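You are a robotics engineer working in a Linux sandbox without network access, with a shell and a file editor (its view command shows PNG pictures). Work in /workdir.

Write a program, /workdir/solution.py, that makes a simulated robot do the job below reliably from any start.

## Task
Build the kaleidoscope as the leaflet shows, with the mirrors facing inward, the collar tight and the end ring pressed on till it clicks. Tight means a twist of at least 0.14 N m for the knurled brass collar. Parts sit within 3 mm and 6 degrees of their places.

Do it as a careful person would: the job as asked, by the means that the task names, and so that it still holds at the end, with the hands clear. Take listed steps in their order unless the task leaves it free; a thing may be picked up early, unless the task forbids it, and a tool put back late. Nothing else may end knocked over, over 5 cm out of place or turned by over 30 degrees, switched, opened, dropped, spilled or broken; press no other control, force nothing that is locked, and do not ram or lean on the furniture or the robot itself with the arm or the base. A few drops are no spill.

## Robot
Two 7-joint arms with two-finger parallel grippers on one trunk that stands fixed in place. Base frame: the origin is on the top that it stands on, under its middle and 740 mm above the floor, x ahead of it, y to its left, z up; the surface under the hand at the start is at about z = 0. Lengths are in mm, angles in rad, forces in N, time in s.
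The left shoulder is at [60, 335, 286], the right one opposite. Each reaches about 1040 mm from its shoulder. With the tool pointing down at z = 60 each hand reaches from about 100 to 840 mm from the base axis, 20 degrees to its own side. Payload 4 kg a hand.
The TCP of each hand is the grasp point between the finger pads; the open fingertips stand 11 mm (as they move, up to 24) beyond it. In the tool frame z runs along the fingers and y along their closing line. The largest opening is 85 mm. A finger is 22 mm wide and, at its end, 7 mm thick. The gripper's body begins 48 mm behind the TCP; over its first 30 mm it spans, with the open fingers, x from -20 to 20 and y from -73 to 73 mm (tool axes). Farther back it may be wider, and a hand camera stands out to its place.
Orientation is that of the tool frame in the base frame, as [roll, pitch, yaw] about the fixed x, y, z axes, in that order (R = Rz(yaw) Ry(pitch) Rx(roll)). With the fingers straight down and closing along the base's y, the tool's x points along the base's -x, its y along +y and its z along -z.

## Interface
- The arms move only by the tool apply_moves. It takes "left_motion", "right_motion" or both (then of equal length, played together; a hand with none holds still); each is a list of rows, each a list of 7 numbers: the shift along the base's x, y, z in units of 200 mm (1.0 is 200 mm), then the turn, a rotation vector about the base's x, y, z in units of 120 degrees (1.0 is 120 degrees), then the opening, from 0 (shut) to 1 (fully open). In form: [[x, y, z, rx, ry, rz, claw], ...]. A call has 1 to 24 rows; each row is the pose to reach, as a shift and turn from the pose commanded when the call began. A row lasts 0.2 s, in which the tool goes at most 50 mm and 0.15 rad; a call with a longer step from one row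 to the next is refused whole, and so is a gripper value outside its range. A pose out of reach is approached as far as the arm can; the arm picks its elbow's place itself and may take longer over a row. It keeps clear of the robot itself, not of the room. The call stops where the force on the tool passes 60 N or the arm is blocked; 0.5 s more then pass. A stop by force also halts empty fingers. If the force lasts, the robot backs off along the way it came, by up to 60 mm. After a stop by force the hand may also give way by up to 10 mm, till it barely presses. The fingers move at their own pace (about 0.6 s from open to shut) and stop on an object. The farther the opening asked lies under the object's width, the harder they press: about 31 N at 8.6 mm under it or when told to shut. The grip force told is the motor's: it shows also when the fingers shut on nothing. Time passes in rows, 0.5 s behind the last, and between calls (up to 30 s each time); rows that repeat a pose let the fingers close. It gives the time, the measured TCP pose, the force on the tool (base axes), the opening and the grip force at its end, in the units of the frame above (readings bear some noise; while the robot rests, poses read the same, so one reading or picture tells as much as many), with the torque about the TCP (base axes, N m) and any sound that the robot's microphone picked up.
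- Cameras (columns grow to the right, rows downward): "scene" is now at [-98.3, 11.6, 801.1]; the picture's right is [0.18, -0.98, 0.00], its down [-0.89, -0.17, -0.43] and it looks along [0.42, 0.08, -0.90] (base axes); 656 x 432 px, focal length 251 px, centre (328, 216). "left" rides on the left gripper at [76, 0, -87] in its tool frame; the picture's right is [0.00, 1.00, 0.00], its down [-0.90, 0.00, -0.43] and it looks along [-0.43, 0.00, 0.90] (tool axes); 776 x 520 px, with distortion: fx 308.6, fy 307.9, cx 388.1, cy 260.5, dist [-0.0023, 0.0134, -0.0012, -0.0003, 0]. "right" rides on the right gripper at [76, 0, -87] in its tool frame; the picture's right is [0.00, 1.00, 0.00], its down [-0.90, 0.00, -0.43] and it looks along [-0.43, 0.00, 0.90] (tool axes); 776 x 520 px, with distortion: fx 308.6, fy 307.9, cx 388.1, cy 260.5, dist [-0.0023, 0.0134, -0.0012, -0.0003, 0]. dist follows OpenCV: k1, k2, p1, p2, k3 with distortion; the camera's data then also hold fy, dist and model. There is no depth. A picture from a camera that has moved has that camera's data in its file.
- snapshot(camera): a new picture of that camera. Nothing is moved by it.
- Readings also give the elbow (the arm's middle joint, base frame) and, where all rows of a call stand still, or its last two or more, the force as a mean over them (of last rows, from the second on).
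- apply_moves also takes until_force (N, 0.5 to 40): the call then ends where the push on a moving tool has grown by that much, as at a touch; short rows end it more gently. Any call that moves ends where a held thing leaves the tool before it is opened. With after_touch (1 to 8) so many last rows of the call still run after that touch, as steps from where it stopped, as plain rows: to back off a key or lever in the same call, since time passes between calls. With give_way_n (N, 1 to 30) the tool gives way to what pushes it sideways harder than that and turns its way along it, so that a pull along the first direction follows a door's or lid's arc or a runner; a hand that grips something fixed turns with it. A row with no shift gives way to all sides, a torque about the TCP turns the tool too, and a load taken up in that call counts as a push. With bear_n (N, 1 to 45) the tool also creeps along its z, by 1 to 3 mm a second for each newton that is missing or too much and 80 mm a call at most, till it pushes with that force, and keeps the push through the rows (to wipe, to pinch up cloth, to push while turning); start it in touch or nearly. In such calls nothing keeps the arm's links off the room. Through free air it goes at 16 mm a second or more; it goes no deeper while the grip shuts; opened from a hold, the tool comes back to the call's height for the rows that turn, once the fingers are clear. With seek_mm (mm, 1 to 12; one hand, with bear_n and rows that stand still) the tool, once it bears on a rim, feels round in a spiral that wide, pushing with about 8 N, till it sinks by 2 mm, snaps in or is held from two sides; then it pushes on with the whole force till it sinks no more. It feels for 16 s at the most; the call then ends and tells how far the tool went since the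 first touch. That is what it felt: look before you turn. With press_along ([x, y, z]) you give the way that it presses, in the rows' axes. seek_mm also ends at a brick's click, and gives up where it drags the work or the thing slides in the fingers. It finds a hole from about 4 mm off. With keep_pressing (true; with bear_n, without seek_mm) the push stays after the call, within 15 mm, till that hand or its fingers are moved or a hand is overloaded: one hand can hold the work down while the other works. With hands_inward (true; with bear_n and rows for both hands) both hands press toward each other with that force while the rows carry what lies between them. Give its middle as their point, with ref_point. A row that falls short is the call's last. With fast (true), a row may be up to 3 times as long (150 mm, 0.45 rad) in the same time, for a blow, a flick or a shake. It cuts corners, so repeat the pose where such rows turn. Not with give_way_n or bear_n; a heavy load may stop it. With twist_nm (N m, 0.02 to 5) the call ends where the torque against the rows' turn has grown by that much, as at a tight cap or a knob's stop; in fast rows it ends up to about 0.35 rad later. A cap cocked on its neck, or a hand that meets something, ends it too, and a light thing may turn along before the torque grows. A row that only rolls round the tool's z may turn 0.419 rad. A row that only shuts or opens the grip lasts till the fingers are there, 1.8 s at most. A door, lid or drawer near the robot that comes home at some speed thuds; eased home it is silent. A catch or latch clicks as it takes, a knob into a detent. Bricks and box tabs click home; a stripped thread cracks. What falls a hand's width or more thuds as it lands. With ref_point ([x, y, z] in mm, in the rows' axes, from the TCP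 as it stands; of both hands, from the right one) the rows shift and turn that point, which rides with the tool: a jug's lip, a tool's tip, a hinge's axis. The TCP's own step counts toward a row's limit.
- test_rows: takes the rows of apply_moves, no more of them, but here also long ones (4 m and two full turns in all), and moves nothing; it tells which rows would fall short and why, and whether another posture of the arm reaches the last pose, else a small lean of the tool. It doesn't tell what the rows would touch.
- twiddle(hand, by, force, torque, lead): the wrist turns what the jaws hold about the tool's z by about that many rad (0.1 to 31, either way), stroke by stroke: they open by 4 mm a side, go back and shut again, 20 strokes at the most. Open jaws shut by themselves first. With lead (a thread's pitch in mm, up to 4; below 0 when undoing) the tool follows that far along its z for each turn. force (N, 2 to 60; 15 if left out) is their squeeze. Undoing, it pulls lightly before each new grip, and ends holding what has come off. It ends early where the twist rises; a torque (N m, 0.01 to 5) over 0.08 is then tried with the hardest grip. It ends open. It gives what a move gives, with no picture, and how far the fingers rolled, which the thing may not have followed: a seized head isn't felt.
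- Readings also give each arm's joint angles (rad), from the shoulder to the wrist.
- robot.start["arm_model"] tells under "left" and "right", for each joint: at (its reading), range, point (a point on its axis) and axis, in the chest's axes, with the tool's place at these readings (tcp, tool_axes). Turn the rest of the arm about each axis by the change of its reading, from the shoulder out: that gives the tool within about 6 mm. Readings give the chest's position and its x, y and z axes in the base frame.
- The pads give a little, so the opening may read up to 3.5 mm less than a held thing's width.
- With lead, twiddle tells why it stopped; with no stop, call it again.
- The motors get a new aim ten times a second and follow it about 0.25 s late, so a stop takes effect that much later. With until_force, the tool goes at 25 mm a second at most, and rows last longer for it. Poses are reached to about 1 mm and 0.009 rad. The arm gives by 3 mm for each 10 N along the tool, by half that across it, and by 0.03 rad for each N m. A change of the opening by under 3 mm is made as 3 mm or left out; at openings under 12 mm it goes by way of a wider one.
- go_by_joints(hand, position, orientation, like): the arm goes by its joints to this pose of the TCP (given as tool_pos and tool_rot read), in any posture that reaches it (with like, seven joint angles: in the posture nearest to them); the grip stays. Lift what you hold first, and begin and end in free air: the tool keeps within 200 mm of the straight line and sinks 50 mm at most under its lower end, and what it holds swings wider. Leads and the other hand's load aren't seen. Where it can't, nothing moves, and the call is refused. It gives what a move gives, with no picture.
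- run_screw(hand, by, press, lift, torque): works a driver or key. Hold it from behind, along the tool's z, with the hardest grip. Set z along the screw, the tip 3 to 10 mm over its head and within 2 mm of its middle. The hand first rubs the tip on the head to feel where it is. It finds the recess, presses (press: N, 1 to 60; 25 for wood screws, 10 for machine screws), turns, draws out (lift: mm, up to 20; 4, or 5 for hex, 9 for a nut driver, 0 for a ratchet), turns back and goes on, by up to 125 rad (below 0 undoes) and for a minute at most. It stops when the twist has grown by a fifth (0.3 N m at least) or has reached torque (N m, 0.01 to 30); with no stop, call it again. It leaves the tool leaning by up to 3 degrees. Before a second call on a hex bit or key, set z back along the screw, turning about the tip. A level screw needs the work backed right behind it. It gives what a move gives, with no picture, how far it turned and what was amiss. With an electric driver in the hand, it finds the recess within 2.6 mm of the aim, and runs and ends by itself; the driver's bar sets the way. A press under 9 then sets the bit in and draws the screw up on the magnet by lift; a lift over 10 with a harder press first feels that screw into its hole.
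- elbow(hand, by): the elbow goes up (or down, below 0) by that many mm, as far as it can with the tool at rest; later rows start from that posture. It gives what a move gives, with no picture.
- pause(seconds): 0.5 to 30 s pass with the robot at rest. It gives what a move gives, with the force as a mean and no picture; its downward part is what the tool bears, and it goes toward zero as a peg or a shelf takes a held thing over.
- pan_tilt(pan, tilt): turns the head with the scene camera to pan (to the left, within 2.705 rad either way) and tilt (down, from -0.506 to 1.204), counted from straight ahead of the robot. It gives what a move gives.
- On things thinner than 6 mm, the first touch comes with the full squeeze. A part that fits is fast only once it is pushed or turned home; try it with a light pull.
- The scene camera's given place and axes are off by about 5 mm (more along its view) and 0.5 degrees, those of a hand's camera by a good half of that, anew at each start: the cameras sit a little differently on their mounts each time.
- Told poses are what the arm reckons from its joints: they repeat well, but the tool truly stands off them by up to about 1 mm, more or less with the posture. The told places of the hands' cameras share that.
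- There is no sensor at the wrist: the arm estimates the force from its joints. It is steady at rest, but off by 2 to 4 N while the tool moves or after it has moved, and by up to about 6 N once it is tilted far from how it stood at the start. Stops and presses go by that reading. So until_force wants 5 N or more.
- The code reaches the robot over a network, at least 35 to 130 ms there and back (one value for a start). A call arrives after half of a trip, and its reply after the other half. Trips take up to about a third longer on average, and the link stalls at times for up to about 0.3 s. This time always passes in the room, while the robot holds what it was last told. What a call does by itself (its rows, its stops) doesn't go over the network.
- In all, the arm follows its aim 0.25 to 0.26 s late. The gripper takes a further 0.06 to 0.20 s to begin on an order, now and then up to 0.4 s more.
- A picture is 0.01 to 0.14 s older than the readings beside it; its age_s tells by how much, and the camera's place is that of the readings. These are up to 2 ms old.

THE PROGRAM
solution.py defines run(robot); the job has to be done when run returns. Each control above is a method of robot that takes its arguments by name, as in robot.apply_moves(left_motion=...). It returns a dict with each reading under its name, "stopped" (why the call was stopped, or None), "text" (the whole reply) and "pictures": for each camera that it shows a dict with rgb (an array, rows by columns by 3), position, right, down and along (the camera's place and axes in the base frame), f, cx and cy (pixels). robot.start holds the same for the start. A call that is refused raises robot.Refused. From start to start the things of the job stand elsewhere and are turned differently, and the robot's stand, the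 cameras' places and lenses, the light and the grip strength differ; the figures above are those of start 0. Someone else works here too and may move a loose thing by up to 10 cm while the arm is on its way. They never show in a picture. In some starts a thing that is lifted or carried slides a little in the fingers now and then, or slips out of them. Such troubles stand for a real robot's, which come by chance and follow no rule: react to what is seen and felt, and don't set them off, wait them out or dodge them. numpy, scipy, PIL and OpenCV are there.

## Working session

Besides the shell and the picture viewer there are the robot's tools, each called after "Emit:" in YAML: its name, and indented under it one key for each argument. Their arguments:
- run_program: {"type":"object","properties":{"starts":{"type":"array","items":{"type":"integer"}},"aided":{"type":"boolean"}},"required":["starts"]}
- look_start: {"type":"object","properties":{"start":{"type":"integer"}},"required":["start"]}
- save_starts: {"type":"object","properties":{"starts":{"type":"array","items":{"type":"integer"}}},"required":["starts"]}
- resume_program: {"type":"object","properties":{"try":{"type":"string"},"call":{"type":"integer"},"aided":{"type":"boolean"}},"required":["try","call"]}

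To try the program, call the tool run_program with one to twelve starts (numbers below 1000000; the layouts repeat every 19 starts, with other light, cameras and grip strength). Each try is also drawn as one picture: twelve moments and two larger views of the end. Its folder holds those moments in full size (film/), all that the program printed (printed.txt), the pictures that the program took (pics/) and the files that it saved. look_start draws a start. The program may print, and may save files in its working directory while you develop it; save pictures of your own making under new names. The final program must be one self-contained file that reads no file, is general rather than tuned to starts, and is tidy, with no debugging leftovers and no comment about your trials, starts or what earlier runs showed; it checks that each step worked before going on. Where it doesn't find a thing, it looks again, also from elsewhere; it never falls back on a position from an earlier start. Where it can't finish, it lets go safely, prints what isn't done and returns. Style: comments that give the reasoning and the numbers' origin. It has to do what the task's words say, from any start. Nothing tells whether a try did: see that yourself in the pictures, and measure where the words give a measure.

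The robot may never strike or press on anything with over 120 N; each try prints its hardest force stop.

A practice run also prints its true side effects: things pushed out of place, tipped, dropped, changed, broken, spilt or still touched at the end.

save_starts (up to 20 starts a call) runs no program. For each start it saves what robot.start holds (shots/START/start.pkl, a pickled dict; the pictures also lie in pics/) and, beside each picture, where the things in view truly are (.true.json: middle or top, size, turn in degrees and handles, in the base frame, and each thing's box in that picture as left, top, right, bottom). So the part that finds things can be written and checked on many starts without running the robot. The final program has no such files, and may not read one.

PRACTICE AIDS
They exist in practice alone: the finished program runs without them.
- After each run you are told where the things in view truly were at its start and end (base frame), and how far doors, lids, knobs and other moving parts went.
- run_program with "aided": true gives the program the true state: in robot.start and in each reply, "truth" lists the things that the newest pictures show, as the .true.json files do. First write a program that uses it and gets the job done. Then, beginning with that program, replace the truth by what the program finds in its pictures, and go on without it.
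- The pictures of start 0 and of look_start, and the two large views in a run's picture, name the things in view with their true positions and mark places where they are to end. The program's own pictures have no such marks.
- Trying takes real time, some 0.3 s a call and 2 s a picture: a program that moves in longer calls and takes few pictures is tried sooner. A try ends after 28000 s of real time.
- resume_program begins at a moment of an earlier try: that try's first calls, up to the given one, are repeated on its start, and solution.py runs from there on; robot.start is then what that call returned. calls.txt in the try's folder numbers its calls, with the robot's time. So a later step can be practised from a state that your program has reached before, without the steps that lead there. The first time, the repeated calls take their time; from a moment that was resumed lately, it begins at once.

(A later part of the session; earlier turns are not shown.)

```bash
cd /workdir && cat src/40_space.py src/50_fit.py src/55_spot.py
```

```text
def gap_to_posts(balls, posts):
    """Smallest gap between balls (x, y, z, radius) and upright cylinders (x, y, radius, top) on the table."""
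    posts = np.array(posts, float)
    out = np.linalg.norm(balls[:, None, :2] - posts[:, :2], axis=2) - posts[:, 2]
    over = balls[:, 2:3] - posts[:, 3]
    return np.min(np.hypot(np.maximum(out, 0), np.maximum(over, 0)) + np.minimum(np.maximum(out, over), 0) - balls[:, 3:])


def gap_between(balls, others):
    return np.min(np.linalg.norm(balls[:, None, :3] - others[:, :3], axis=2) - balls[:, 3:] - others[:, 3])


class Space:
    """What stands where, and moves that keep clear of it. The robot itself does not know the room."""

    ENOUGH = 25.0  # a gap beyond this is no better: it covers the errors of the ball model

    def __init__(self, rig, origin, yaw):
        self.rig = rig
        self.origin, self.yaw = np.array([*origin[:2], 0.0]), yaw
        # Things on the board as upright cylinders: x, y, radius, top.
        self.posts = {"socket": (0, 0, 50, 50), "barrel": (0, 0, 29, RIM_Z)}
        for y in RACK_YS:
            self.posts["rack", y] = (RACK_X, y, 25, RACK_TOP)
            self.posts["mirror", y] = (RACK_X, y, MIRROR_HALF, MIRROR_TOP)
        for part in ROUND_PARTS:
            self.note(part, self.to_base(*part.home))
            if part.home[2] > BOARD_TOP:
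                self.posts["post", part.name] = (*part.home[:2], POST_RADIUS, part.home[2])
        # The head's pole leans back from the base origin to the scene camera.
        head = np.array(rig.robot.start["pictures"]["scene"]["position"], float)
        pole = np.linspace(0, 1, 20)[:, None] * [-100, 0, head[2]]
        self.pole = np.c_[pole, np.where(pole[:, 2] < 100, 50, 30)]

    def to_base(self, x, y, z):
        return self.origin + turn(self.yaw) @ [x, y, z]

    def to_board(self, point):
        return (point - self.origin) @ turn(self.yaw)

    def note(self, part, bottom):
        self.posts[part.name] = (*self.to_board(bottom)[:2], part.width / 2, bottom[2] + part.height)

    def gaps(self, arm, pose, opening, swivel=0.0, at=(), alone=False):
        """Gaps to each kind of obstacle, the other arm last. `at` names the things the fingers are to work on."""
        hand, links = arm.balls(pose, opening, swivel)
        both = np.vstack([hand, links])
        other = self.rig.other(arm)
        local = np.c_[self.to_board(both[:, :3]), both[:, 3]]
        x, y, z, r = local.T
        # The robot keeps its hands off its shoulders as if they were open and rounder, with a margin of its own.
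        bulk = np.vstack([hand_balls(85), [0, 0, -88, 60]])
        bulk[:, :3] = pose[0] + bulk[:, :3] @ tool_axes(*pose[1:]).T
        return np.array([
            arm.reach(*pose),
            gap_to_posts(local, [post for name, post in self.posts.items() if name not in at]),
            # A part may lie where it has not been seen, so all but the fingers stay 30 mm over the board.
            np.min((z - r)[r > 5 * bool(at)]) - (BOARD_TOP + 10),
            # The leaflet leans back by 30 degrees, 265 mm high, from just behind the board.
            np.min(np.maximum((BOARD_X[1] + 20 - x) * 0.866 + z * 0.5, z - 265) - r),
            # The table stands in a corner; the wall behind the leaflet has shelves from 655 mm up.
            np.min(np.min([495 - x, y + 845, np.hypot(np.maximum(275 - x, 0), np.maximum(655 - z, 0))], 0) - r),
            gap_between(both, self.pole),
            3 * gap_to_posts(bulk, [(*a.shoulder[:2], radius, a.shoulder[2] + 50) for a, radius in
                                    ((arm, SHOULDER + 2), (other, SHOULDER + 1 if alone else other.girth(pose[0])))]),
            gap_between(both, np.vstack(other.balls(other.pose, other.opening, other.swivel))[:-1]),
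        ])

    def strain(self, arm, poses, opening, at=(), alone=False):
        """How awkward these poses are: 0 with ample room all round, infinite where one is impossible.

        With `alone` the other arm is taken to have left.
        """
        rolls = np.array([arm.roll(*pose) for pose in poses])
        spare = arm.roll_limit - np.abs(rolls).max()  # degrees, counted like a gap
        if min(spare, *(arm.reach(*pose) for pose in poses)) < 2:
            return np.inf
        gaps = np.min([self.gaps(arm, pose, opening, 0.0, at, alone) for pose in poses], 0)
        # The other arm can be sent away, so it never costs more than a gap of 5 mm would.
        gaps = np.array([spare, *gaps[:-1], self.ENOUGH if alone else max(gaps[-1], 5)])
        if gaps.min() < 2:
            return np.inf
        return np.sum(np.maximum(self.ENOUGH - gaps, 0) ** 2) / 10 + 0.05 * abs(rolls[0] - arm.roll(*arm.pose))

    @staticmethod
    def routes(arm, goal):
        """Lists of stops to the goal, the simplest first: straight, over an arch, round the foot, then at random."""
        (p0, az0, tilt0), (p1, az1, tilt1) = arm.pose, goal

        def by_way_of(a, b):
            """The hand turns between the two points, at the first or at the second."""
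            yield [(a, az0, tilt0), (b, az1, tilt1), goal]
            yield [(a, az0, tilt0), (a, az1, tilt1), (b, az1, tilt1), goal]
            yield [(a, az0, tilt0), (b, az0, tilt0), (b, az1, tilt1), goal]

        yield [goal]
        for shares, z in product(((0, 1), (0.35, 1), (0, 0.65), (0.35, 0.65)), sorted({max(p0[2], p1[2], z) for z in (0, 240, 305)})):
            yield from by_way_of(*(np.array([*(p0 + share * (p1 - p0))[:2], z]) for share in shares))
        arc = arm.arc(wrap(azimuth(p1 - arm.shoulder) - azimuth(p0 - arm.shoulder)), 280, max(p0[2], p1[2], 240))
        yield arc + [goal]
        yield arc + [(arc[-1][0], az1, tilt1), goal]
        for _ in range(200):
            yield from by_way_of(*(np.array([*arm.random.normal(p[:2], 60), arm.random.uniform(p[2], max(p[2], 305))])
                                   for p in (p0, p1)))

    def plan(self, arm, goal):
        """(smallest gap, poses) of a good way to the goal. Coming no nearer to a thing than at its ends costs nothing."""
        swivel = arm.swivel
        ends = np.minimum(*(self.gaps(arm, pose, arm.opening, swivel) for pose in (arm.pose, goal)))
        best_gap, best = -np.inf, None
        for tried, stops in enumerate(self.routes(arm, goal)):
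            least = self.ENOUGH
            for pose in arm.path(stops, 2):
                gaps = self.gaps(arm, pose, arm.opening, swivel)
                least = gaps.min(initial=least, where=gaps < ends - 2)
                if least < best_gap + 2:
                    break
            else:
                best_gap, best = least, stops
            # The longer the search, the less room will do.
            if best_gap > self.ENOUGH - 5 - tried / 50:
                break
        return best_gap, arm.path(best)

    def travel(self, arm, goal, onward=()):
        """Takes the hand to `goal` through free air. `onward` are poses that it will go to from there."""
        self.make_way(arm, [goal, *onward])
        for _ in range(3):
            gap, poses = self.plan(arm, goal)
            if gap < 8 and self.make_way(arm, poses + list(onward)):
                gap, poses = self.plan(arm, goal)
            if gap < 2:
                continue
            arm.follow(poses)
            if np.linalg.norm(arm.place - goal[0]) < 6 and abs(wrap(arm.az - goal[1])) < 3:
                return
            # The robot's own limits are only modelled here; from higher up there are other ways.
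            arm.shift(np.clip(310 - arm.place[2], 0, 40) * UP)
        raise Trouble(f"the {arm.name} hand finds no free way")

    def stand_aside(self, arm):
        """Parks an arm whose foot is next to the barrel: the hand to one side, the shoulder's slim side to the barrel."""
        facing = azimuth(self.origin - arm.shoulder)
        side = np.sign(wrap(azimuth(arm.shoulder) - facing))
        place = arm.shoulder * [1, 1, 0] + 280 * unit(facing + 85 * side) + np.clip(arm.place[2], 290, 340) * UP
        self.travel(arm, (place, facing + 85 * side + 180, 0))
        # The upper arm stands nearly upright here, so the foot can turn without the hand.
        foot, twist = arm.foot_sign * np.radians([facing + 15 * side, -70 * side])
        self.rig.call("go_by_joints", hand=arm.name, position=arm.place.tolist(), orientation=arm.read("tool_rot").tolist(),
                      like=[foot, -0.2, twist, 1.75, 0.0, 1.57, 0.0])

    def make_way(self, worker, poses, wanted=12.0):
        """Swings the other arm aside if it is nearer than `wanted` to the worker at these poses; tells if it did.

        It stays at its height: raising a resting arm can bring its forearm against the shelves.
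        """
        arm = self.rig.other(worker)
        needed = np.vstack([np.vstack(worker.balls(pose, worker.opening, 0.0)) for pose in poses])
        swivel = arm.swivel

        def gaps(pose):
            # The lower half of the upper arm stays where it is, whichever way the arm swings.
            return np.array([gap_between(ball[None], needed) for ball in np.vstack(arm.balls(pose, arm.opening, swivel))[:-3]])

        def crowding(pose):
            return np.sum(np.maximum(80 - gaps(pose), 0) ** 2) / 100

        if gaps(arm.pose).min() > wanted:
            return False
        arcs = [(swing, arm.arc(swing, radius, arm.place[2])) for swing in range(-105, 106, 15) for radius in (250, 330, 410)]
        now = crowding(arm.pose)
        for cost, _, arc in sorted((crowding(arc[-1]) + 0.5 * abs(swing), n, arc) for n, (swing, arc) in enumerate(arcs)):
            if cost > 0.8 * now:
                break
            path = arm.path(arc)
            room = np.array([self.gaps(arm, pose, arm.opening, swivel) for pose in [arm.pose] + path])
            if (room.min(0) > np.minimum(room[0] - 2, 15)).all():
                arm.follow(path)
                return True
        return False

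def outline(edges, view, bottom):
    """For each edge of a thing standing at `bottom`: (points, outward normals, the edge)."""
    normals, arcs = unit(np.arange(0, 360, 5.0)), []
    for edge in edges:
        points = bottom + edge.height * UP + edge.radius * normals
        sight = view.place - points
        facing = (normals * sight).sum(1) / np.linalg.norm(sight, axis=1)
        keep = {"all": facing < 2, "near": facing > 0.03, "far": facing < 0.02}[edge.arc]
        if keep.sum() > 2:
            arcs.append((points[keep], normals[keep], edge))
    return arcs


def contrast(change, sense):
    return np.linalg.norm(change, axis=-1) if sense is None else change @ np.array(sense, np.float32)


def find_edges(view, points, normals, span, sense):
    """For each point, how far along its normal (within span) the sharpest colour step lies, and its slope."""
    t = np.arange(-span - 0.5, span + 0.501, 0.1)
    profile = view.colours(points[:, None] + normals[:, None] * t[:, None])
    slope = contrast(gaussian_filter1d(profile, 3, axis=1, order=1, mode="nearest") * 10, sense)
    k, i = np.argmax(slope[:, 5:-5], 1) + 5, np.arange(len(points))
    a, b, c = slope[i, k - 1], slope[i, k], slope[i, k + 1]
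    peak = (b >= a) & (b >= c) & view.shows(points)
    return t[k] + 0.1 * np.clip(0.5 * (a - c) / np.minimum(a - 2 * b + c, -1e-6), -1, 1), b * peak


def best_shift(view, arcs, shifts):
    """(score, shift) at which the arcs lie best on colour steps. No single strong step counts for much."""
    scores = []
    for points, normals, edge in arcs:
        at = points[::2] + shifts[:, None]
        step = contrast(view.colours(at + 0.7 * normals[::2]) - view.colours(at - 0.7 * normals[::2]), edge.sense)
        scores.append(step / (np.abs(step) + 20))
    total = np.hstack(scores).mean(1)
    return total.max(), shifts[np.argmax(total)]


def robust_solve(design, values, weight, scale=0.2):
    """Least squares that lets go of outliers step by step; returns the solution and the residuals."""
    w = weight
    for s in (2, 1, 0.5, 0.3, scale, scale):
        x = np.linalg.lstsq(design * w[:, None], values * w, rcond=None)[0]
        residual = values - design @ x
        w = weight / np.sqrt(1 + (residual / s) ** 4)
    return x, residual


class Sighting(NamedTuple):
    bottom: np.ndarray  # middle of the thing's bottom
    quality: float  # share of its outline that was found where it belongs
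    growth: float  # how much larger its radii look than they are
    rays: np.ndarray  # camera rays to the outline points found
    circles: np.ndarray  # radius and height of the edge that each of them lies on


def fit_round(view, edges, guess, search=3.0):
    """Finds an upright round thing at a known height, within `search` mm of the guess."""
    bottom = np.array(guess, float)
    grid = np.arange(-search, search + 0.1, 0.5 if search < 12 else 1.0)
    arcs = outline(edges, view, bottom)
    bottom += best_shift(view, arcs, level_grid((0, 0), 0, grid, grid, 0).reshape(-1, 3))[1]
    for span in (1.2, 0.9):
        arcs = outline(edges, view, bottom)
        points, normals = (np.vstack([arc[k] for arc in arcs]) for k in (0, 1))
        offset, slope = np.hstack([find_edges(view, p, n, span, edge.sense) for p, n, edge in arcs])
        weight = np.clip(slope / 10 - 0.3, 0, 1)
        x, residual = robust_solve(np.c_[normals[:, :2], np.ones(len(points))], offset, weight)
        bottom[:2] += x[:2]
    good = (np.abs(residual) < 0.35) & (weight > 0.2)
    circles = np.array([edge[:2] for p, _, edge in arcs for _ in p])
    return Sighting(bottom, good.mean(), x[2], view.rays(points + normals * offset[:, None])[good], circles[good])


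def calibrate(views, sightings, bottom):
    """The camera's true mount, the thing's place and the fit's spread, from views of one round thing.

    The told mount is off by some 3 mm and 5 mrad, which is also the pull that holds the fit to it.
    """
    def misfit(x):
        errors = []
        for view, seen in zip(views, sightings):
            points = view.remount(x[:6]).on_level(seen.rays, bottom[2] + seen.circles[:, 1:])
            errors.append(np.linalg.norm(points[:, :2] - x[6:8], axis=1) - seen.circles[:, 0] - x[8])
        return np.concatenate(errors + [x[:3] / 3, x[3:6] / 0.005])

    x = least_squares(misfit, [0] * 6 + [*bottom[:2], 0], x_scale=[1] * 3 + [0.01] * 3 + [1] * 3).x
    return x[:6], np.array([*x[6:8], bottom[2]]), np.std(misfit(x)[:-6])

def ramp(x, low, high):
    return np.clip((x - low) / (high - low), 0, 1)


def mat_colour(view, space):
    """The colour of the board's grey mat in this picture: the reference for light and colour cast."""
    points = level_grid(space.origin, space.yaw, np.arange(-50, 121, 10.0), np.arange(-270, 271, 10.0), BOARD_TOP)
    colours = view.colours(points)[view.shows(points)]
    return np.median(colours if len(colours) > 30 else view.rgb.reshape(-1, 3), 0)


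def shades(colours, mat):
    """How much (0..1) each colour is of each shade that the parts have."""
    r, g, b = np.moveaxis(logs(colours * (mat.mean() / mat)) - logs(mat.mean()), -1, 0)
    light, vivid = (r + g + b) / 3, np.max([r, g, b], 0) - np.min([r, g, b], 0)
    named = {
        "brass": ramp((r + g) / 2 - b, 0.5, 0.85) * ramp(r - g, 0.7, 0.5),
        "red": ramp(r - np.maximum(g, b), 0.4, 0.7),
        "white": ramp(light, 0.45, 0.75) * ramp(vivid, 0.32, 0.2),
        "glass": ramp(g - r, 0.01, 0.07) * ramp(g - b, 0.0, 0.04) * ramp(light, -0.2, 0.1),
        "blue": ramp(b - r, 0.2, 0.45),
        "dark": ramp(light, -0.1, -0.4),
        "grey": ramp(vivid, 0.4, 0.2),
        "chips": ramp(vivid, 0.3, 0.6) * ramp(light, -0.2, 0.2),
    }
    return {**named, **{"not " + name: 1 - value for name, value in named.items()}}


def spot(view, part, space):
    """Finds a round part anywhere in this picture by its colours, then by its outline; None if it is not there.

    A part lies on its post, on the board or on the table in front of the leaflet; each has its height.
    """
    cell = 2.0
    xs, ys = np.arange(-200, 181, cell), np.arange(-420, 421, cell)
    x, y = np.meshgrid(xs, ys, indexing="ij")
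    on_board = (BOARD_X[0] < x) & (x < BOARD_X[1]) & (BOARD_Y[0] < y) & (y < BOARD_Y[1])
    levels = [(BOARD_TOP, on_board), (0.0, ~on_board & (x < 150))]
    if part.home[2] > BOARD_TOP:
        levels.append((part.home[2], np.hypot(x - part.home[0], y - part.home[1]) < POST_RADIUS))
    mat = mat_colour(view, space)
    radius = np.hypot(*np.meshgrid(*[np.arange(-32, 33, cell)] * 2))
    found = []
    for z, allowed in levels:
        grid = level_grid(space.origin, space.yaw, xs, ys, z + 0.85 * part.height)
        shade, shown, score = shades(view.colours(grid), mat), view.shows(grid), 1
        for inner, outer, name in part.marks:
            ring = ((inner <= radius) & (radius <= outer)).astype(np.float32)
            score = score * np.maximum(cv2.filter2D((shade[name] * shown).astype(np.float32), -1, ring / ring.sum()), 0)
        score = cv2.GaussianBlur(score, (0, 0), 1) ** (1 / len(part.marks)) * allowed
        for _ in range(3):
            best = np.unravel_index(np.argmax(score), score.shape)
            if score[best] < 0.4:
                break
            seen = fit_round(view, part.edges, [*grid[best][:2], z], search=6)
            found.append((seen.quality - 0.3 * abs(seen.growth), seen))
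            score[np.hypot(x - x[best], y - y[best]) < 25] = 0
    rank, seen = max(found, key=lambda f: f[0], default=(0, None))
    return seen if rank > 0.48 else None


def slot_direction(views, rim):
    """Azimuth (modulo 120) from the barrel's axis to a slot: dark slots in front of grey back walls."""
    along = np.arange(-12, 12.1, 1.5)[:, None]

    def walls(az, distance):
        normals = np.repeat(unit(az + np.array([0, 120, 240])), len(along), 0)
        return rim + distance * normals + np.tile(along, (3, 1)) * np.cross(UP, normals), normals

    def step(az):
        return sum(np.diff(logs(view.colours(np.stack([walls(az, d)[0] for d in (11.5, 14.7)]))), axis=0).mean()
                   for view in views)

    az = max(np.arange(0, 120, 2.0), key=step)
    for span in (1.2, 0.8):
        points, normals = walls(az, SLOT_RADIUS + 1.8)
        offset, slope = np.hstack([find_edges(view, points, normals, span, LIGHTER) for view in views])
        design = np.tile(np.c_[np.tile(along, (3, 1)), np.repeat(np.eye(3), len(along), 0)], (len(views), 1))
        x, _ = robust_solve(design, offset, np.clip(slope / np.percentile(slope, 70), 0, 1))
        az -= np.degrees(x[0])
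    return az


def line_end(view, corner, along, across, reach):
    """The end of a strip's green glass edge that runs `along` to about `corner`, or None.

    It is sought in the plane of `along` and `across`, within `reach` (mm) each way.
    """
    cell = 0.5
    steps, sides = np.arange(-reach[0] - 20, reach[0] + 5.1, cell), np.arange(-reach[1] - 3, reach[1] + 3.1, cell)
    grid = corner + steps[:, None, None] * along + sides[:, None] * across
    green = cv2.blur(contrast(view.colours(grid), GREEN), (3, 3)) * view.shows(grid)
    # Greener than 3 mm to either side, over the 20 mm before the end and not over the 5 mm after it.
    ridge = np.cumsum(np.clip(green[:, 6:-6] - np.maximum(green[:, :-12], green[:, 12:]), 0, 20), 0)
    score = (ridge[40:-10] - ridge[:-50]) / 40 - (ridge[50:] - ridge[40:-10]) / 10
    i, j = np.unravel_index(np.argmax(score), score.shape)
    if score[i, j] < 5:
        return None
    end, back = grid[i + 40, j + 6], np.arange(2, 18.0)
    for span in (1.2, 0.7):
        line = end - back[:, None] * along
        left, right = (find_edges(view, line + s * 1.4 * across, np.tile(s * across, (len(line), 1)), span, None)[0]
                       for s in (1, -1))
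        end = end + across * robust_solve(np.c_[back ** 0, back], (left - right) / 2, np.ones(len(line)))[0][0]
    for span, sense in ((2.0, np.negative(GREEN)), (0.9, None)):
        tip = end + np.linspace(-0.6, 0.6, 5)[:, None] * across
        end = end + along * np.mean(find_edges(view, tip, np.tile(along, (5, 1)), span, sense)[0])
    return end


def find_strip(view, guess, az, reach):
    """Middle of the top of an upright strip that runs along az, away from the camera; or None.

    Only its far end is used: at the near end the green top runs on into the green side.
    """
    end = line_end(view, guess + MIRROR_HALF * unit(az), unit(az), unit(az + 90), reach)
    return None if end is None else end - MIRROR_HALF * unit(az)


def shows_blue(view, top, az, mat):
    """Whether the face that this view shows of an upright strip is its blue back."""
    face = top + np.linspace(-8, 8, 5)[:, None, None] * unit(az) - np.linspace(20, 70, 8)[:, None] * UP
    return shades(view.colours(face), mat)["blue"].mean() > 0.5


def strip_in_hand(view, place, tool, top, tilt):
    """The middle of the held strip's foot (tool axes) and the tilt that sets it upright, or None.

    `top` (tool axes) and `tilt` tell how it was gripped.
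    The camera sees the strip edge-on, as a line from its far upper corner to its near lower corner.
    The upper one tells how far it has slid down, the lower one then how it hangs.
    """
    hang = tool_axes(0, tilt).T @ tool_axes(0)
    tool, top = tool @ hang, top @ hang
    x, y, z = tool.T
    upper = line_end(view, place + tool @ top - MIRROR_HALF * x, -x, y, (14, 1.5))
    if upper is None:
        return None
    eye, sight = (view.place - place) @ tool, (upper - view.place) @ tool
    top = np.array([top[0], 0, eye[2] + sight[2] * (top[0] - MIRROR_HALF - eye[0]) / sight[0]])
    lower = line_end(view, place + tool @ (top + [MIRROR_HALF, 0, MIRROR_LENGTH]), x, y, (25, 3))
    if lower is None:
        return None
    # The corner lies on its line of sight, as far from the top's middle as the strip's size says.
    sight = (lower - view.place) @ tool / np.linalg.norm(lower - view.place)
    out = (top - eye) @ sight
    corner = eye + sight * (out + np.sqrt(out ** 2 - np.sum((top - eye) ** 2) + MIRROR_LENGTH ** 2 + MIRROR_HALF ** 2))
    lean = np.arctan2(corner[0] - top[0], corner[2] - top[2]) - np.arctan2(MIRROR_HALF, MIRROR_LENGTH)
    return hang @ (corner - MIRROR_HALF * np.array([np.cos(lean), 0, -np.sin(lean)])), tilt + np.degrees(lean)
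```

```bash
cd /workdir && cat src/95_dev.py; cat dev/fake.py; cat dev/load.py
```

```text
# ---- dev logging ----
import time as _t
np.set_printoptions(precision=2, suppress=True, linewidth=200)
_N = [0]
_LOG = open('log.txt', 'w')
_print = print
def print(*a):
    _print(*a, file=_LOG, flush=True)
    if str(a[0]).startswith(('!!!', 'Stopped', 'The ')): _print(*a)
def _wrap(owner, name, fmt):
    f = getattr(owner, name) if not isinstance(owner, dict) else owner[name]
    def g(*a, **k):
        t = _t.process_time()
        r = f(*a, **k)
        m = fmt(r, *a, **k)
        if m: print('   ', name, m, '[%.1fs]' % (_t.process_time() - t) if _t.process_time() - t > .5 else '')
        return r
    if isinstance(owner, dict): owner[name] = g
    else: setattr(owner, name, g)
_call = Rig.call
def _logcall(self, control, **a):
    r = _call(self, control, **a); _N[0] += 1
    h = a.get('hand') or a.get('camera') or ('left' if 'left_motion' in a else 'right')
    if control == 'snapshot':
        print('#%d snap %s' % (_N[0], h))
        if h in ('left', 'right') and 'truth' in r:
            arm = self.arms[h == 'right']
            for t in r['truth']:
                if len(arm.load) and np.linalg.norm(t['centre'] - arm.place) < 75 and t['centre'][2] > 182: print('    TRUE', t['name'], (t['centre'] - arm.place) @ turn(arm.az), 'tilt', t.get('tilt'))
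        return r
    ex = ['TOUCH' if 'as much as was asked' in l else l[:150] for l in r['text'].split('\n') if not l.startswith(('left_', 'right_', 'chest', 'head', 'time_s', 'left joints', 'right joints'))]
    rows = a.get(h + '_motion')
    if rows and len(rows) == 3 and rows[1] == rows[2] and not ex: return r
    if h in ('left', 'right'):
        arm = self.arms[h == 'right']
        print('#%d %s t%.0f %s%s' % (_N[0], h[0].upper(), r['time_s'], control if control != 'apply_moves' else 'n%d' % len(rows), ' uf%g' % a['until_force'] if 'until_force' in a else ''),
              arm.place.round(1), 'az%.1f tl%.1f roll%.0f q7 %.0f sw%.0f' % (arm.az, arm.tilt, arm.roll(*arm.pose), np.degrees(arm.read('joint angles')[6]), np.degrees(arm.swivel)),
              np.degrees(arm.read('joint angles')[:6]).round() if h == 'right' or control != 'apply_moves' else '', 'F', r[h + '_force'], 'w', arm.width, *ex)
    return r
Rig.call = _logcall
_G = globals()
_s = lambda r: r and '%s q%.2f g%.2f' % (r.bottom, r.quality, r.growth)
_wrap(_G, 'find_board', lambda r, *a: str(r))
_wrap(_G, 'fit_round', lambda r, v, e, g, search=3: search < 6 and _s(r) + ' d %s' % (r.bottom - g)[:2])
_wrap(_G, 'spot', lambda r, v, p, s: p.name + ' ' + (_s(r) + ' board %s' % s.to_board(r.bottom) if r else 'NONE'))
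_wrap(_G, 'calibrate', lambda r, *a: '%s %s %s %.2f' % (r[0][:3], r[0][3:] * 1000, r[1], r[2]) + ''.join('\n        ' + _s(s) for s in a[1]))
_wrap(_G, 'slot_direction', lambda r, *a: '%.2f' % r)
_wrap(_G, 'find_strip', lambda r, v, g, az, _: 'NONE' if r is None else str((r - g) @ turn(az)))
_wrap(_G, 'shows_blue', lambda r, *a: str(r))
_wrap(_G, 'strip_in_hand', lambda r, v, p, t, top, tilt: 'top %s -> %s' % (top, r))
_wrap(Arm, 'settle', lambda r, a, p, g, t: '#%d err %s' % (_N[0], (a.where(p) - g) @ turn(a.az)))
_wrap(Space, 'plan', lambda r, s, a, g: 'gap %.0f rows %d' % (r[0], len(r[1])) if r[0] < 20 else '')
_wrap(Space, 'make_way', lambda r, *a: 'MOVED' if r else '')
_wrap(Job, 'plan_part', lambda r, j, p, b: '%s cost %.0f %s tilt %d pick %.0f put %.0f' % (p.name, r.cost, r.arm.name, r.tilt, r.pick, r.put))
_wrap(Job, 'plan_mirror', lambda r, j, a, *_: '%s cost %.0f tilt %d pick %.0f put %.0f slot %.0f' % (a.name, r[0].cost, r[0].tilt, r[0].pick, r[0].put, r[1]))
_wrap(Job, 'lies_in_place', lambda r, j, p, *a: p.name + ' ' + str(r))
_wrap(Job, 'centre_part', lambda r, *a: 'done')
_wrap(Job, 'land_part', lambda r, j, p, pl, pt: 'bottom %.1f (landing %.1f)' % (j.arm.where(pt)[2] - p.pinch, p.landing))
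_Miss = Miss.__init__
def _miss(self, *a): print('!!! MISS #%d' % _N[0], *a); _Miss(self, *a)
Miss.__init__ = _miss
import pickle as _pk
_V = []
_look = Arm.look
def _look2(self):
    v = _look(self); v.tag = _N[0]
    _V.append(dict(kind='look', call=_N[0], arm=self.name, mount=self.mount, place=self.place, axes=self.axes, width=self.width))
    _pk.dump(_V, open('vision.pkl', 'wb'))
    return v
Arm.look = _look2
def _keep(name):
    f = _G[name]
    def g(view, *a, **k):
        _V.append(dict(kind=name, call=getattr(view, 'tag', 0), args=[x.name if isinstance(x, Part) else (x.origin.copy(), x.yaw) if isinstance(x, Space) else [tuple(e) for e in x] if isinstance(x, tuple) and isinstance(x[0], Edge) else np.copy(x) for x in a]))
        _pk.dump(_V, open('vision.pkl', 'wb'))
        return f(view, *a, **k)
    _G[name] = g
for _n in ('strip_in_hand', 'spot', 'fit_round', 'find_strip'): _keep(_n)

_attempt = Job.attempt
_STEP = [0]
RESUME = None
def _attempt2(self, step, *a):
    n = _STEP[0]; _STEP[0] += 1
    if RESUME:
        st = _pk.loads(RESUME)
        if n < st['step']: return
        if n == st['step']:
            _N[0] = st['call']
            self.space = Space.__new__(Space); self.space.__dict__.update(st['space'], rig=self.rig)
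            for arm, d in zip(self.rig.arms, st['arms']): arm.__dict__.update(d)
            self.arm = self.rig.arms[st['arm'] == 'right']
            self.stack = tuple(Edge(*e) for e in st['stack'][0]), st['stack'][1]
            self.slots = st['slots']
    if self.arm:
        st = dict(step=n, call=_N[0], space={k: v for k, v in self.space.__dict__.items() if k != 'rig'},
                  arms=[{k: v for k, v in arm.__dict__.items() if k != 'rig'} for arm in self.rig.arms],
                  arm=self.arm.name, stack=([tuple(e) for e in self.stack[0]], self.stack[1]), slots=self.slots)
        _pk.dump(st, open('state_%d_%d.pkl' % (n, _N[0]), 'wb'))
    print('=== step', n, 'after call', _N[0])
    return _attempt(self, step, *a)
Job.attempt = _attempt2
_arm_init = Arm.__init__
def _arm_init2(self, rig, name):
    if RESUME:
        self.rig = rig; self.__dict__.update(_pk.loads(RESUME)['arms'][name == 'right'])
    else: _arm_init(self, rig, name)
Arm.__init__ = _arm_init2
# kinematic stand-in: checks the planning on saved starts without the simulator
import sys,pickle,json,time,glob
exec(''.join(open(f).read() for f in sorted(glob.glob('/workdir/src/[0-8]*.py'))))
np.set_printoptions(precision=0,suppress=True,linewidth=170)
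B=json.load(open('/workdir/dev/boards.json'))
class Fake:
    class Refused(Exception): pass
    def __init__(s,n):
        s.start=pickle.load(open(f'/workdir/shots/{n}/start.pkl','rb'));s.st=dict(s.start);s.t=0;s.held=0;s.log=[];s.tw=0
    def put(s,arm,p,R):
        sw=arm.swivel;h=arm.name;r0=arm.roll(*arm.pose)
        s.st[h+'_tool_pos']=list(p);s.st[h+'_tool_rot']=list(Rotation.from_matrix(R).as_euler('xyz'))
        az=azimuth(R[:,1])-90;t=np.degrees(np.arcsin(-R[2,0]))
        m,u,sd=arm.elbow_circle(arm.wrist(p,az,t));s.st[h+'_elbow']=list(m+u*np.cos(sw)+sd*np.sin(sw))
        q=list(s.st[h+'_joint angles']);q[6]+=-arm.roll_sign*np.radians(wrap(arm.roll(p,az,t)-r0));s.st[h+'_joint angles']=q
        job.rig.reply={**job.rig.reply,**s.st}
        if job.space:
            g=job.space.gaps(arm,arm.pose,arm.opening,sw);g[1:3]=99
            s.least=np.minimum(getattr(s,'least',g),g);s.q7=max(getattr(s,'q7',0),abs(np.degrees(q[6])) if q[5]>0 else 0)
    def apply_moves(s,left_motion=None,right_motion=None,**k):
        arm=job.rig.arms[left_motion is None];rows=np.array(left_motion or right_motion);assert 1<=len(rows)<=24
        p,R=arm.place,arm.axes;lp,lr=np.zeros(3),Rotation.identity()
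        for r in rows:
            d,w=r[:3]*200,Rotation.from_rotvec(r[3:6]*np.radians(120))
            assert np.linalg.norm(d-lp)<=50 and (w*lr.inv()).magnitude()<=.15,(d-lp,(w*lr.inv()).magnitude())
            lp,lr=d,w;s.put(arm,p+d,w.as_matrix()@R)
        s.t+=.5+.2*len(rows)
        s.st[arm.name+'_grip_width']=max(rows[-1,6]*85,s.held)
        return {**s.st,'stopped':None,'text':'heard: snap'}
    def twiddle(s,hand,by,**k):
        s.t+=8;arm=job.rig.arms[hand=='right'];s.tw+=by;stop=s.tw>19
        if s.tw==by: s.log.append('twiddle %.0f from roll %.0f'%(np.degrees(by),arm.roll(*arm.pose)))
        for i in range(10): s.put(arm,arm.place,turn(-np.degrees(by)/10)@arm.axes)
        return {**s.st,'stopped':'torque asked for' if stop else None,'text':'','fingers rolled':.1 if stop else by}
    def elbow(s,hand,by):
        arm=job.rig.arms[hand=='right'];m,u,sd=arm.elbow_circle(arm.wrist(*arm.pose));s.st[hand+'_elbow']=list(m+u);s.log.append('ELBOW');return dict(s.st)
    def go_by_joints(s,hand,like,**k):
        s.st[hand+'_joint angles']=list(like);arm=job.rig.arms[hand=='right'];m,u,sd=arm.elbow_circle(arm.wrist(*arm.pose));s.st[hand+'_elbow']=list(m+u*.99+sd*.1);s.log.append('JOINTS');return dict(s.st)
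    def snapshot(s,camera): return {'pictures':{camera:s.start['pictures'][camera]}}
def S(b): return Sighting(np.array(b,float),1,0,None,None)
def true(x,y,z): return np.array([*b[:2],0])+turn(b[2])@[x,y,z]
find_board=lambda v:(np.array(b[:2])+[15,-10],b[2]+1,1.5)
fit_round=lambda v,e,g,search=3:S(true(0,0,g[2]))
calibrate=lambda v,s,g:(np.zeros(6),s[0].bottom,.1)
slot_direction=lambda v,c:(b[2]+60)%120
def find_strip(v,g,az,r): R.held=2.6;return g
shows_blue=lambda *a:True
mat_colour=lambda *a:0
strip_in_hand=lambda v,p,t,top,tl:(top-122*UP@tool_axes(0,tl),tl)
fit_held=lambda v,p,b,t:(1,b,UP)
MOVED={}
def spot(v,part,sp): R.held=part.width;return S(true(*MOVED.get(part.name,part.home)))
_pp=Job.plan_part
def pp(s,part,bt):
    r=_pp(s,part,bt);R.log.append('%s %s t%d c%.0f'%(part.name[:5],r.arm.name[0],r.tilt,r.cost));return r
Job.plan_part=pp
_es=Job.enter_slot
def es(s,plan,slot,top): R.log.append('m %s t%d c%.0f'%(plan.arm.name[0],plan.tilt,plan.cost));_es(s,plan,slot,top)
Job.enter_slot=es
_mw=Space.make_way
def mw(s,w,*p):
    r=_mw(s,w,*p)
    if r: R.log.append('WAY %s'%s.rig.other(w).place)
    return r
Space.make_way=mw
_pl=Space.plan
def pl(s,a,g):
    t=time.time();r=_pl(s,a,g)
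    if r[0]<12 or time.time()-t>1: R.log.append('GAP %.0f %.0fs'%(r[0],time.time()-t))
    return r
Space.plan=pl
_ji=Job.__init__
def ji(s,r):
    global job;_ji(s,r);job=s
Job.__init__=ji
if __name__=='__main__':
  for n in sys.argv[1:]:
    n,*d=n.split(',');b=np.array(B[n])+([float(x) for x in d] or 0);R=Fake(n);t=time.time();print('start',n,end=' ');run(R)
    print('   t %.0f cpu %.0f'%(R.t,time.time()-t),R.least,'q7 %.0f'%R.q7,' | '.join(R.log))
import glob,json,pickle,sys
exec(''.join(open(f).read() for f in sorted(glob.glob('/workdir/src/[0-8]*.py'))))
np.set_printoptions(precision=2,suppress=True,linewidth=170)
BOARDS=json.load(open('/workdir/dev/boards.json'))
def pic(f):
    c=json.load(open(f.replace('.png','.json')));c['rgb']=cv2.imread(f)[:,:,::-1].copy();return c
def view(f,m=np.zeros(6)): return View(pic(f),np.array(m,float))
def patch(v,c,z,half=35,res=.15,yaw=0,g=.6):
    a=np.arange(-half,half+1e-6,res)
    im=v.colours(level_grid(c,yaw,-a,-a,z))
    return np.ascontiguousarray((np.clip(im/255,0,1)**g*255).astype(np.uint8))
def ring(im,r,half=35,res=.15,col=(0,255,255),c=(0,0)):
    for a in np.arange(0,360,15):
        cv2.circle(im,(int(round((half-c[1]+r*np.cos(np.radians(a)))/res)),int(round((half-c[0]+r*np.sin(np.radians(a)))/res))),1,col,-1)
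    return im
def mont(ims,cols,f='/tmp/m.png'):
    H=max(i.shape[0] for i in ims);W=max(i.shape[1] for i in ims)
    ims=[np.pad(i,((0,H-i.shape[0]),(0,W-i.shape[1]),(0,0))) for i in ims]
    while len(ims)%cols: ims.append(ims[0]*0)
    cv2.imwrite(f,np.vstack([np.hstack(ims[i:i+cols]) for i in range(0,len(ims),cols)])[:,:,::-1])
def label(im,t): cv2.putText(im,t,(4,14),0,.45,(255,255,0),1);return im
M0=np.array([-.03,.05,2.9,-2.16e-3,-1.5e-3,-2.63e-3])
def snaps(run):
    """call number -> picture file"""
    calls=[int(l.split()[0]) for l in open(run+'/calls.txt') if l.strip().endswith('snapshot')]
    return dict(zip(calls,[f for f in sorted(glob.glob(run+'/pics/*.png')) if '/000_' not in f]))
def overlay(v,arcs,centre,half=70,k=5,col=(0,255,255)):
    c=v.pixels(np.array(centre,float)).round().astype(int)
    im=np.pad((np.clip(v.rgb/255,0,1)**.7*255).astype(np.uint8),((half,half),(half,half),(0,0)))[c[1]:c[1]+2*half,c[0]:c[0]+2*half]
    im=cv2.resize(im,None,fx=k,fy=k,interpolation=cv2.INTER_CUBIC)
    for a,cl in arcs:
      for p,_,_ in a:
        for q in v.pixels(p): cv2.circle(im,tuple(((q-c+half+.5)*k-.5).round().astype(int)),1,cl,-1)
    return im
```

```bash
cd /workdir && nproc && (for n in 0 5 2 15 34 14; do python3 dev/fake.py $n > /tmp/f$n.txt 2>&1 & done; wait; cat /tmp/f0.txt /tmp/f5.txt /tmp/f2.txt /tmp/f15.txt /tmp/f34.txt /tmp/f14.txt)
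```

```text
2
start 0 The kaleidoscope is built.
   t 298 cpu 14 [ 25.  99.  99.  40. 184.  44. 161. 144.] q7 147 m l t0 c4 | m l t0 c7 | m l t0 c13 | colla l t0 c0 | twiddle 150 from roll 90 | clear l t5 c7 | chip  l t0 c2 | frost l t0 c0 | end r l t0 c1
start 5 The kaleidoscope is built.
   t 299 cpu 17 [ 26.  99.  99.  44. 184.  47.  97. 232.] q7 151 m l t0 c4 | m l t0 c8 | m l t0 c14 | colla l t0 c0 | twiddle 150 from roll 70 | clear l t20 c22 | chip  l t15 c18 | frost l t0 c0 | end r l t0 c0
start 2 The kaleidoscope is built.
   t 368 cpu 24 [ 4. 99. 99.  9. 16. 71.  8. 22.] q7 167 JOINTS | m l t0 c7 | m l t0 c82 | m l t20 c107 | colla l t0 c11 | twiddle 120 from roll 140 | clear r t25 c40 | WAY [113.  86. 290.] | clear r t25 c36 | chip  r t25 c32 | frost r t5 c11 | end r r t0 c8
start 15 The kaleidoscope is built.
   t 375 cpu 25 [ 4. 99. 99.  9. 13. 71.  8. 22.] q7 174 JOINTS | ELBOW | m l t0 c7 | m l t0 c82 | m l t20 c108 | colla l t0 c11 | twiddle 120 from roll 140 | clear r t25 c40 | WAY [114.  86. 290.] | GAP 25 1s | clear r t25 c35 | chip  r t25 c33 | GAP 25 1s | frost r t5 c10 | end r r t0 c7
start 34 The kaleidoscope is built.
   t 368 cpu 25 [ 4. 99. 99.  7. -3. 72.  8. 22.] q7 171 JOINTS | m l t0 c7 | m l t0 c82 | m l t20 c107 | colla l t0 c11 | twiddle 120 from roll 140 | clear r t25 c40 | WAY [113.  86. 290.] | GAP 25 1s | clear r t25 c36 | chip  r t25 c32 | GAP 25 1s | frost r t5 c11 | end r r t0 c8
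start 14 The kaleidoscope is built.
   t 367 cpu 25 [ 4. 99. 99.  8. 16. 71.  9. 22.] q7 170 JOINTS | m l t0 c7 | m l t0 c83 | m l t20 c107 | colla l t0 c11 | twiddle 120 from roll 140 | clear r t25 c40 | WAY [113.  86. 290.] | clear r t25 c36 | chip  r t25 c32 | GAP 25 1s | frost r t5 c10 | end r r t0 c7
```

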